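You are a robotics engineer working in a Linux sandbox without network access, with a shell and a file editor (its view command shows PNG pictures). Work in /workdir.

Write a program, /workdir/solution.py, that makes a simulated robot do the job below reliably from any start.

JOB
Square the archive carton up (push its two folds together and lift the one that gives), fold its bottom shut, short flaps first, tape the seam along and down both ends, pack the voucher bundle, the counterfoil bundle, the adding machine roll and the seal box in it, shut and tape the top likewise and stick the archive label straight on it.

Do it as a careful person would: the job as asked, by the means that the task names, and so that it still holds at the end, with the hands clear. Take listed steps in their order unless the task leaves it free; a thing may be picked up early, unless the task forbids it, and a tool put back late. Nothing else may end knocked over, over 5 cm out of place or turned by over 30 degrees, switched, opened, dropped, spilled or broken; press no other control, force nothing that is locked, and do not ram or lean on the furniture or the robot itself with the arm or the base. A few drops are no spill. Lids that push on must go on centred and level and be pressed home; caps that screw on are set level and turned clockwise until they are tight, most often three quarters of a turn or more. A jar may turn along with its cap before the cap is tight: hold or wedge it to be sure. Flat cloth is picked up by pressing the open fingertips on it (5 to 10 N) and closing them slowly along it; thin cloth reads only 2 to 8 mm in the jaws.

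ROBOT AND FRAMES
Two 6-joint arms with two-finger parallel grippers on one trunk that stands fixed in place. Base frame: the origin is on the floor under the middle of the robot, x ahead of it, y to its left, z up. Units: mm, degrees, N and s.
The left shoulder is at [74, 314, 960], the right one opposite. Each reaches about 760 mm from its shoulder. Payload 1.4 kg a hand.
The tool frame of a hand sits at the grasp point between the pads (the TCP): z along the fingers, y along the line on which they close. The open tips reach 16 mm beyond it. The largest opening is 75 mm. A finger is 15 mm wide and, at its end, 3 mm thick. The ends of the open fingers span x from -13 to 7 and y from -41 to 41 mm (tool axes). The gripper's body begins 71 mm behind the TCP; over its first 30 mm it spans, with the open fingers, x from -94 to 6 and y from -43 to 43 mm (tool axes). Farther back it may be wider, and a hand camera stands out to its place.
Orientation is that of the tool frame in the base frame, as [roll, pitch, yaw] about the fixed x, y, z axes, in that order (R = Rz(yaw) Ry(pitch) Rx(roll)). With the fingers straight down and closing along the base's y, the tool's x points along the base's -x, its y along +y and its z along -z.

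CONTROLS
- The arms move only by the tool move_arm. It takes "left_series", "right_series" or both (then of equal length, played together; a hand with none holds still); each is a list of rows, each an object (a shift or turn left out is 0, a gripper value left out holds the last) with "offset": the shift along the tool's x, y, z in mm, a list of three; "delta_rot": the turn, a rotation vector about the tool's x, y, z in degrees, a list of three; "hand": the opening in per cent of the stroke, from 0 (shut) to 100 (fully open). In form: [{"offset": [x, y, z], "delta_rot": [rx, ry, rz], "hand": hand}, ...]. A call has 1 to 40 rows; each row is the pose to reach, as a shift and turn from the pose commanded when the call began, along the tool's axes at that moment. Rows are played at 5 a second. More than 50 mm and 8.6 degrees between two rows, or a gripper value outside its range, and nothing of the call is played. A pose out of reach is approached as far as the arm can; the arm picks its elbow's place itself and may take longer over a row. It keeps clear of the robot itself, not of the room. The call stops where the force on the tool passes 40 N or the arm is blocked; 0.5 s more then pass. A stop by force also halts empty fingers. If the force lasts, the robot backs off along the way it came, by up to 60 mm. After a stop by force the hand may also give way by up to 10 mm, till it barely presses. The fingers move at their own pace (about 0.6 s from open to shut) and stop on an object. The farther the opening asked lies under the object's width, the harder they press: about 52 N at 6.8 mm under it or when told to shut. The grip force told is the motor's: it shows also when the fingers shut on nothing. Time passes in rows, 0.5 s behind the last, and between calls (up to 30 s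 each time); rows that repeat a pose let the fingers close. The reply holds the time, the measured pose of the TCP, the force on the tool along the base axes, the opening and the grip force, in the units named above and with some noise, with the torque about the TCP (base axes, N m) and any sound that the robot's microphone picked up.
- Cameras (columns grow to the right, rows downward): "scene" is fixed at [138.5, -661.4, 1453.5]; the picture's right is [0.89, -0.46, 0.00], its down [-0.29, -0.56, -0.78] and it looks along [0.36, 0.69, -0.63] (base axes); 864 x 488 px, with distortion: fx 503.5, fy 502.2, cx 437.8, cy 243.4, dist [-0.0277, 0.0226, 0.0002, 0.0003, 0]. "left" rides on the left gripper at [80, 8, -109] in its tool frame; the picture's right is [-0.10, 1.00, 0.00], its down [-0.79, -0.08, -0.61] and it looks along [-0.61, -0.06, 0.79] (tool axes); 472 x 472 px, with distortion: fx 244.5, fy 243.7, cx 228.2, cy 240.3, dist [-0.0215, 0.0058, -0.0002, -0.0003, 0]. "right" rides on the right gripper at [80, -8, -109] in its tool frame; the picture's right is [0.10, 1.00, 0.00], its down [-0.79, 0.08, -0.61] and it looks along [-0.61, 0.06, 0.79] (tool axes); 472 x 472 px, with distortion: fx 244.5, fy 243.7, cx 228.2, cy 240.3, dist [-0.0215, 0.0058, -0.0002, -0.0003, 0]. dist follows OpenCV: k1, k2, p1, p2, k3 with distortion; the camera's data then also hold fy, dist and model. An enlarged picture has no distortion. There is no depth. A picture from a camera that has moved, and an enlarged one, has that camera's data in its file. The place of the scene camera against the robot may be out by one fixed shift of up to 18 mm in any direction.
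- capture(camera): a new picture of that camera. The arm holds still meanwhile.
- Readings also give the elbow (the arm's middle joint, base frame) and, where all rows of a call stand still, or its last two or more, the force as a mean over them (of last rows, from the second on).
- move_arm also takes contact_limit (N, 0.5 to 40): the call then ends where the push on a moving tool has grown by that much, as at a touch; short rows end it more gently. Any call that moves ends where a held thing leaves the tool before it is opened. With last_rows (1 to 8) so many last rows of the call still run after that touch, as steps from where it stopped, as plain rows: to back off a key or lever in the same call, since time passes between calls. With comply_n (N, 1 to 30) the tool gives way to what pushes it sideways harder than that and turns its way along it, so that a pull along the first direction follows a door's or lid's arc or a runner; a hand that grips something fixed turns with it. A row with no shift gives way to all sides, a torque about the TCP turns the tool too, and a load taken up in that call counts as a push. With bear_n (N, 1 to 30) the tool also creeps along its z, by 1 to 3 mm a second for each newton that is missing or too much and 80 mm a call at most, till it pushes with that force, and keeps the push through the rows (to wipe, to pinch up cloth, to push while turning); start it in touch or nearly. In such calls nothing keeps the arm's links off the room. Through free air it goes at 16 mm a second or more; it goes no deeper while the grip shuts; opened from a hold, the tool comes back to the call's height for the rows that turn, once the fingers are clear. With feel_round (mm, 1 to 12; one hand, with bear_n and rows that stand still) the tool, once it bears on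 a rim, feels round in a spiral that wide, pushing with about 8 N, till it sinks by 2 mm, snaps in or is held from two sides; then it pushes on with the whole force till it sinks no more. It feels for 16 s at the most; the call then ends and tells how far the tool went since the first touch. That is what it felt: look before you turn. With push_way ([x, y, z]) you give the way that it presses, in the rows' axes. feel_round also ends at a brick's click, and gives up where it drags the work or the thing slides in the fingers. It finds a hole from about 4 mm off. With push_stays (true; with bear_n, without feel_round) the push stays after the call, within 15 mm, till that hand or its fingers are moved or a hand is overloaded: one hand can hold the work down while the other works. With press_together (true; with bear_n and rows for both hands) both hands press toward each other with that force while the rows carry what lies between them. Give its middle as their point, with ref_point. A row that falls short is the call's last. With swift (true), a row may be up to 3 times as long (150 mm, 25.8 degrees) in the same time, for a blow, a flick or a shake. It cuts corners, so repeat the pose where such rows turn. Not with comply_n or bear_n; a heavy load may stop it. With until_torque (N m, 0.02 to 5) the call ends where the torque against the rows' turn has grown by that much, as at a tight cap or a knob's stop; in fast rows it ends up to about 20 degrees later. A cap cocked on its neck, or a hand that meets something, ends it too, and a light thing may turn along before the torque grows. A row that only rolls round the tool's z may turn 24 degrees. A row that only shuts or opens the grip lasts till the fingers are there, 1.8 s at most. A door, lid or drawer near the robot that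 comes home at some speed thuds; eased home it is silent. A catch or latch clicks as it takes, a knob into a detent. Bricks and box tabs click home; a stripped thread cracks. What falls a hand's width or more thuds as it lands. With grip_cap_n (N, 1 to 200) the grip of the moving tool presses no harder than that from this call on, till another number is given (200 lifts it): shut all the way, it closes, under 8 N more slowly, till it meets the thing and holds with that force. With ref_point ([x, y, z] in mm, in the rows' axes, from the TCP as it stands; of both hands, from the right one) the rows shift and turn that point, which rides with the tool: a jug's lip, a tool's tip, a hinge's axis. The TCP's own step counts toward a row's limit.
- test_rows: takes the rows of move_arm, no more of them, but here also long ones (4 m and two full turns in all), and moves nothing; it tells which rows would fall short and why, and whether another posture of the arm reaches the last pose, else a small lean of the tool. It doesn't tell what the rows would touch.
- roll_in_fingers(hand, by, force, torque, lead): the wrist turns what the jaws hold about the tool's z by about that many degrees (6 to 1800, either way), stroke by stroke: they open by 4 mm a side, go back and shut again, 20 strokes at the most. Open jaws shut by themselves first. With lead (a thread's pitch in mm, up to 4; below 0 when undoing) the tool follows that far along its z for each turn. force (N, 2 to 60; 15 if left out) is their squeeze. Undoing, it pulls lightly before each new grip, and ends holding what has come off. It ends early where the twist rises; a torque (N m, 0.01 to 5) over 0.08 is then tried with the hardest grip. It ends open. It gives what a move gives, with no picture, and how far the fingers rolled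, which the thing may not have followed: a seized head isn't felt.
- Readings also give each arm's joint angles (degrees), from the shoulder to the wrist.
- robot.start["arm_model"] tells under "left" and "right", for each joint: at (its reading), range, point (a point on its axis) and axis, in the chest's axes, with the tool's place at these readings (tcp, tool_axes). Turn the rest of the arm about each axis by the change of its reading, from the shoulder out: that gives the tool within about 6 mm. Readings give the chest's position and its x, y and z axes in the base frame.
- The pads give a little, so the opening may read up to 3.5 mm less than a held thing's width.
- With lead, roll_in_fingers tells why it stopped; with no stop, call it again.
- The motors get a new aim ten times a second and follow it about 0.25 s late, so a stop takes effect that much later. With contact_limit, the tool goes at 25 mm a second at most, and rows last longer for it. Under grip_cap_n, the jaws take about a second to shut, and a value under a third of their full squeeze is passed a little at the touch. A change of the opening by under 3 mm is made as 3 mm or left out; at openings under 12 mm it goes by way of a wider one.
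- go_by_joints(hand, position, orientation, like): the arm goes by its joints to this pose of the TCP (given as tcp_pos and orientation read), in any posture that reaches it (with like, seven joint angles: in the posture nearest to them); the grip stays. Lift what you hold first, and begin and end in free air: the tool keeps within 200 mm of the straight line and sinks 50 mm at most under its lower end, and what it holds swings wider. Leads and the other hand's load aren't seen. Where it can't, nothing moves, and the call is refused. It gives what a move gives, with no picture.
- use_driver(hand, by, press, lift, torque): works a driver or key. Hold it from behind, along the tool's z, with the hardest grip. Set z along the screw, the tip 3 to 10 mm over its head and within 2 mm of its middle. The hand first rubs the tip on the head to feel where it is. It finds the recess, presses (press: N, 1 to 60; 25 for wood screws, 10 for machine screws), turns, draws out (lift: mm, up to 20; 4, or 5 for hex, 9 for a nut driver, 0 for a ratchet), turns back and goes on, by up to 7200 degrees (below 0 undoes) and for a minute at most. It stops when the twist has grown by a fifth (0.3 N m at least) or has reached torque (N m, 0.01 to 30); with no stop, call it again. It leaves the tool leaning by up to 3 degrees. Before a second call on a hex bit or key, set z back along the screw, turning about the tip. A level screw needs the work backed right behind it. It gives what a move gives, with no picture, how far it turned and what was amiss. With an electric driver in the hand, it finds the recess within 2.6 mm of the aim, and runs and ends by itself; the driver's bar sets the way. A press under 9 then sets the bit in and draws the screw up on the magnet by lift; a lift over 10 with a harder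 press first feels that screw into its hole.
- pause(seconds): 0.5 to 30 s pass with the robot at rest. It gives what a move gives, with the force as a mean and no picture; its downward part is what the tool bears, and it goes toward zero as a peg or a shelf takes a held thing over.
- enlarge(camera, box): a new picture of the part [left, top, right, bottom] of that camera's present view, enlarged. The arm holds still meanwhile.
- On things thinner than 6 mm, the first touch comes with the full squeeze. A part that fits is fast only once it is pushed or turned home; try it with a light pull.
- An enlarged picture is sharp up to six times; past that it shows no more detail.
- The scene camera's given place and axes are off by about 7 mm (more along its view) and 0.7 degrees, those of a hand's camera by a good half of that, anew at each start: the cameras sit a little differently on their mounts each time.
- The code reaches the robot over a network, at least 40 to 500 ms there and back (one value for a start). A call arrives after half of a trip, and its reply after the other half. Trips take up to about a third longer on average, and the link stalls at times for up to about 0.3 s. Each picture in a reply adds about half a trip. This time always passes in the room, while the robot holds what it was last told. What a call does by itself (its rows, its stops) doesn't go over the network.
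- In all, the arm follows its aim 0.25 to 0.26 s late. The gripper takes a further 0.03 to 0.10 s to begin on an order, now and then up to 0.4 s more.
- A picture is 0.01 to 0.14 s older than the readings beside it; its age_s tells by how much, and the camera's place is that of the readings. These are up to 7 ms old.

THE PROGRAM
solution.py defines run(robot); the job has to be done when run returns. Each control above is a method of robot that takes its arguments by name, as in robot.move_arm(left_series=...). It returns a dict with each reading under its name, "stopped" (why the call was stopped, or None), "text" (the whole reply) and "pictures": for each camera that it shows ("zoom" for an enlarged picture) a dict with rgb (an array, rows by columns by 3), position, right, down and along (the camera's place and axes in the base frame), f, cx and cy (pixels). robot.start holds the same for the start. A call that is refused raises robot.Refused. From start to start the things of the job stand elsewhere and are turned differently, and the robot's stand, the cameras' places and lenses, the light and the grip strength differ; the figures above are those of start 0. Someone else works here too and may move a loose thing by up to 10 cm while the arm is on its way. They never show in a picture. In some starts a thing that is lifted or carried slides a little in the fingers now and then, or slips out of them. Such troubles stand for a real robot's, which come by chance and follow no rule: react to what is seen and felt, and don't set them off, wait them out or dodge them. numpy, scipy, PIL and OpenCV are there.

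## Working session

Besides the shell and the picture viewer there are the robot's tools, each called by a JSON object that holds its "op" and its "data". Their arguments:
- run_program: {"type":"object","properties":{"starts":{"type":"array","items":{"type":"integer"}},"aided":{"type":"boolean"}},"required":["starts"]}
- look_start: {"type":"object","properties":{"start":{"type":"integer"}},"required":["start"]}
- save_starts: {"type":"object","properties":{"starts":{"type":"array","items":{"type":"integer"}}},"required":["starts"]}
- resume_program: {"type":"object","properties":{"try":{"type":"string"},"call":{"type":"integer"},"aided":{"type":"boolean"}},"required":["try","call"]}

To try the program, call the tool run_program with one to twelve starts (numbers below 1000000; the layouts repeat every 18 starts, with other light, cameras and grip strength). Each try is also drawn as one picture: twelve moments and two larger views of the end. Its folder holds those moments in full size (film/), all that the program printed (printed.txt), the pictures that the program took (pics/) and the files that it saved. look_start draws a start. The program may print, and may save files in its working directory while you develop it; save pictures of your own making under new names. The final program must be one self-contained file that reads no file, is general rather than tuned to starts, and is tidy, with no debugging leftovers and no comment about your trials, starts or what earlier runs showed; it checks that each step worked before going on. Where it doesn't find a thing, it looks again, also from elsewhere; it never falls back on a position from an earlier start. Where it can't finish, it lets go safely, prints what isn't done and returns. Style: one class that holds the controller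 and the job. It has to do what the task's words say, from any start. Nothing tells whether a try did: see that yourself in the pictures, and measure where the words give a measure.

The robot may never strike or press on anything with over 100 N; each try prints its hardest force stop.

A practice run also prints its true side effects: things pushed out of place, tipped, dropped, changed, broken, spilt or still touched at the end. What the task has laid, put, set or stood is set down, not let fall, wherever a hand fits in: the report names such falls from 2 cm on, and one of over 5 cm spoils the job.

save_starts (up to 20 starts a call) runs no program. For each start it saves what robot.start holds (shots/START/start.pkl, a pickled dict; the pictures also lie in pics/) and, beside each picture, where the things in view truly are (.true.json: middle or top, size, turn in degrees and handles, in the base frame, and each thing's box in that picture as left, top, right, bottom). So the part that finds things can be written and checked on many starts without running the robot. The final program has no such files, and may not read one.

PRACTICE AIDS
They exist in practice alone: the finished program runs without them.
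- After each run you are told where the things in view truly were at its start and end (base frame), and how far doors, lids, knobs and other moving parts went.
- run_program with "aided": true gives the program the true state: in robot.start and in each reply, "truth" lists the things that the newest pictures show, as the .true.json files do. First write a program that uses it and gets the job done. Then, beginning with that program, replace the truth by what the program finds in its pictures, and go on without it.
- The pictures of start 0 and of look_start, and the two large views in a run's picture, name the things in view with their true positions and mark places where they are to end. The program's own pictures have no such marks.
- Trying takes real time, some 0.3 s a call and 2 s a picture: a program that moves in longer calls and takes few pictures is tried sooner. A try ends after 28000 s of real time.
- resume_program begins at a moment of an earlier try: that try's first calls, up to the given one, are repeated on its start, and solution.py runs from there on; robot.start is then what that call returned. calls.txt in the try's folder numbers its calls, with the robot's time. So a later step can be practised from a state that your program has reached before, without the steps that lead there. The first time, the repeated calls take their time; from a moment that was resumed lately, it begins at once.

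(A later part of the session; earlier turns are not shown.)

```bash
open('/workdir/src/a_shapes.py','w').write(s)
E
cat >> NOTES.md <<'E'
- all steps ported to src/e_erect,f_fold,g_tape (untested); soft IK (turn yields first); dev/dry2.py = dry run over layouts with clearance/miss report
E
cat > dev/dry2.py <<'E'
"""dry run over layouts: no vision, reports misses and clearances per step"""
from off import *
import json
def layout(i):
    T={}
    for f in glob.glob(f'/workdir/shots/{i}/pics/*.true.json'):
        d=json.load(open(f)); d=d if isinstance(d,list) else d.get('things',d)
        for t in d: T[t['name']]=t
    T.setdefault('archive carton',dict(centre=[530,140],yaw=-90)); return T
FOOT={0:675,1:672,3:608,4:704,5:656,7:665,8:625,9:660,13:622,14:607,15:714,16:648}
class Dry(CartonJob):
    def __init__(s,i):
        super().__init__(Fake(i)); s.T=layout(i); s.i=i; s.rep={}; s.step=''
        for a in s.arms.values(): a.flex=0
    def tp(s,n,z,d=90): return frame(*s.T[n]['centre'][:2],z,s.T[n]['yaw']+d)
    def survey(s):
        s.add_obstacle('deck', frame(), ((-150, -500, 600), (150, 500, 890)))
        s.travel(vec(*SURVEY[-1]),vec(*SURVEY[-1]),SHUT); return [None]*20
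    def calibrate(s,shots): return LEAFLET
    def level(s,*a): pass
    def capture(s,h): return None
    def enlarge(s,*a): return []
    def locate(s,shots,shape,guess,*a):
        if shape is LABEL_SHAPE: return s.tp('archive label',840),1
        if shape is LEAFLET_SHAPE: return pose(LEAFLET[:3,:3],(FOOT.get(s.i,s.T['archive label']['centre'][0]+240)+80,-100,880)),1
        n=[n for n,g in GOODS.items() if shape[0][1]==g[1]][0]; return s.tp(n,762,90*(n=='seal box')),1
    def search(s,shots,shapes,guess,turn):
        if shapes[0] is FLAT_SHAPE and 'carton' not in s.places: guess=s.tp('archive carton',750)
        return 1,0,guess
    def grip(s,hand,opening,cap=200):
        super().grip(hand,opening,cap); f=sys._getframe(1)
        if opening==0: s.robot.op[hand]=s.arms[hand].opening=f.f_locals.get('width',{'take_gun':21}.get(f.f_code.co_name,3))
        return s.arms[hand].opening
    def worst(s,key,v,info):
        f=sys._getframe(2)
        while f.f_code.co_name in('move','press','approach','roll','play','plan','travel','fold','<dictcomp>'): f=f.f_back
        k=(f.f_code.co_name,key)
        if v>s.rep.get(k,(-1e9,))[0]: s.rep[k]=(v,info,f.f_lineno)
    def plan(s,ways,*a):
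        rows=super().plan(ways,*a)
        for h in rows: s.worst('turn '+h[0],apart(s.true_pose(h,rows[h][-1]),ways[h][-1])[1],'')
        return rows
    def play(s,rows,**o):
        for i in range(1,len(next(iter(rows.values()))),2):
            B=both(lambda h:s.balls(h,rows[h][i] if h in rows else s.arms[h].goal_q)); O=s.obstacles
            for h in rows:
                for n in O:
                    s.obstacles={n:O[n]}; b=B[h]
                    if n in('carton','desk','label') or n=='gun' and h=='right' or n in GOODS and s.step=='pack' or 'board' in n and s.step in('pack','tape_bottom','tape_top'): b=b[2*len(FINGER)+(n=='carton')*len(PALM):]
                    s.worst(h[0]+' hits '+n.split()[0],-s.clearance(b),'')
            s.obstacles={}; s.worst('arms',-s.clearance(B['left'][16:],B['right']),''); s.obstacles=O
        super().play(rows,**o)
for i in map(int,sys.argv[1:]):
    c=Dry(i); t=time.time()
    for name,step in c.steps():
        c.step=step.__name__
        try: step()
        except RuntimeError as e:
            f=traceback.extract_tb(e.__traceback__); print('  FAIL',name,e,[(x.name,x.lineno) for x in f[1:3]])
            a=c.arms['right']; a.weight=0; a.load=np.zeros((0,4)); c.obstacles.pop('carton',0); c.obstacles['carton']=(frame(0,0,0),vec(1,1,1))
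    print(i,'t %.0f cpu %.0f'%(c.robot.t,time.time()-t),'flat',c.places['flat'][:2,3].round(),'work',c.places['work'][:2,3].round(),' | '.join('%s %s %.0f'%(*k,v[0]) for k,v in c.rep.items() if v[0]>(4 if 'turn' in k[1] else -2)))
E
bash dev/build.sh; cd /tmp/dry; export OMP_NUM_THREADS=1 OPENBLAS_NUM_THREADS=1; python3 /workdir/dev/dry2.py 16
```

```text
  FAIL stand it upright the left hand finds no free way [('stand_box', 1044), ('upend', 1011)]
  FAIL stick the label on the label does not stay in its place [('stick_label', 1303), ('hover', 1153)]
16 t 543 cpu 18 flat [480. -13.] work [440. -30.] find arms 33 | hover arms 15 | lay_tape r hits carton 19 | put_gun_back r hits desk 14 | put_gun_back r hits tape 26 | pack_good turn l 20 | pack_good l hits goods 3 | pack_good arms 35
```

```bash
cd /workdir; ls; ls src dev; wc -l src/*.py
```

```text
all_scenes.png
dev
pics
runs
sheet.png
shots
solution.py
src
start0
dev:
__pycache__
ba.py
ba2.py
base.py
build.sh
cal.py
cal16.pkl
cal2.py
cal3.py
cal_16.pkl
design.py
dry.py
dry2.py
fit.py
free.py
grid.py
job.py
kin.py
off.py
opt.py
res.sh
sfm.py
sheet.py
short.sh
steps.py
table.py
tcal.py
tloc.py
true16.pkl
vis.py
wrap.py

src:
a_head.py
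a_shapes.py
b_motion.py
c_calibration.py
d_sight.py
e_erect.py
f_fold.py
g_tape.py
z_tail.py
  181 src/a_head.py
   87 src/a_shapes.py
  399 src/b_motion.py
  112 src/c_calibration.py
  137 src/d_sight.py
  151 src/e_erect.py
  127 src/f_fold.py
  136 src/g_tape.py
    3 src/z_tail.py
 1333 total
```

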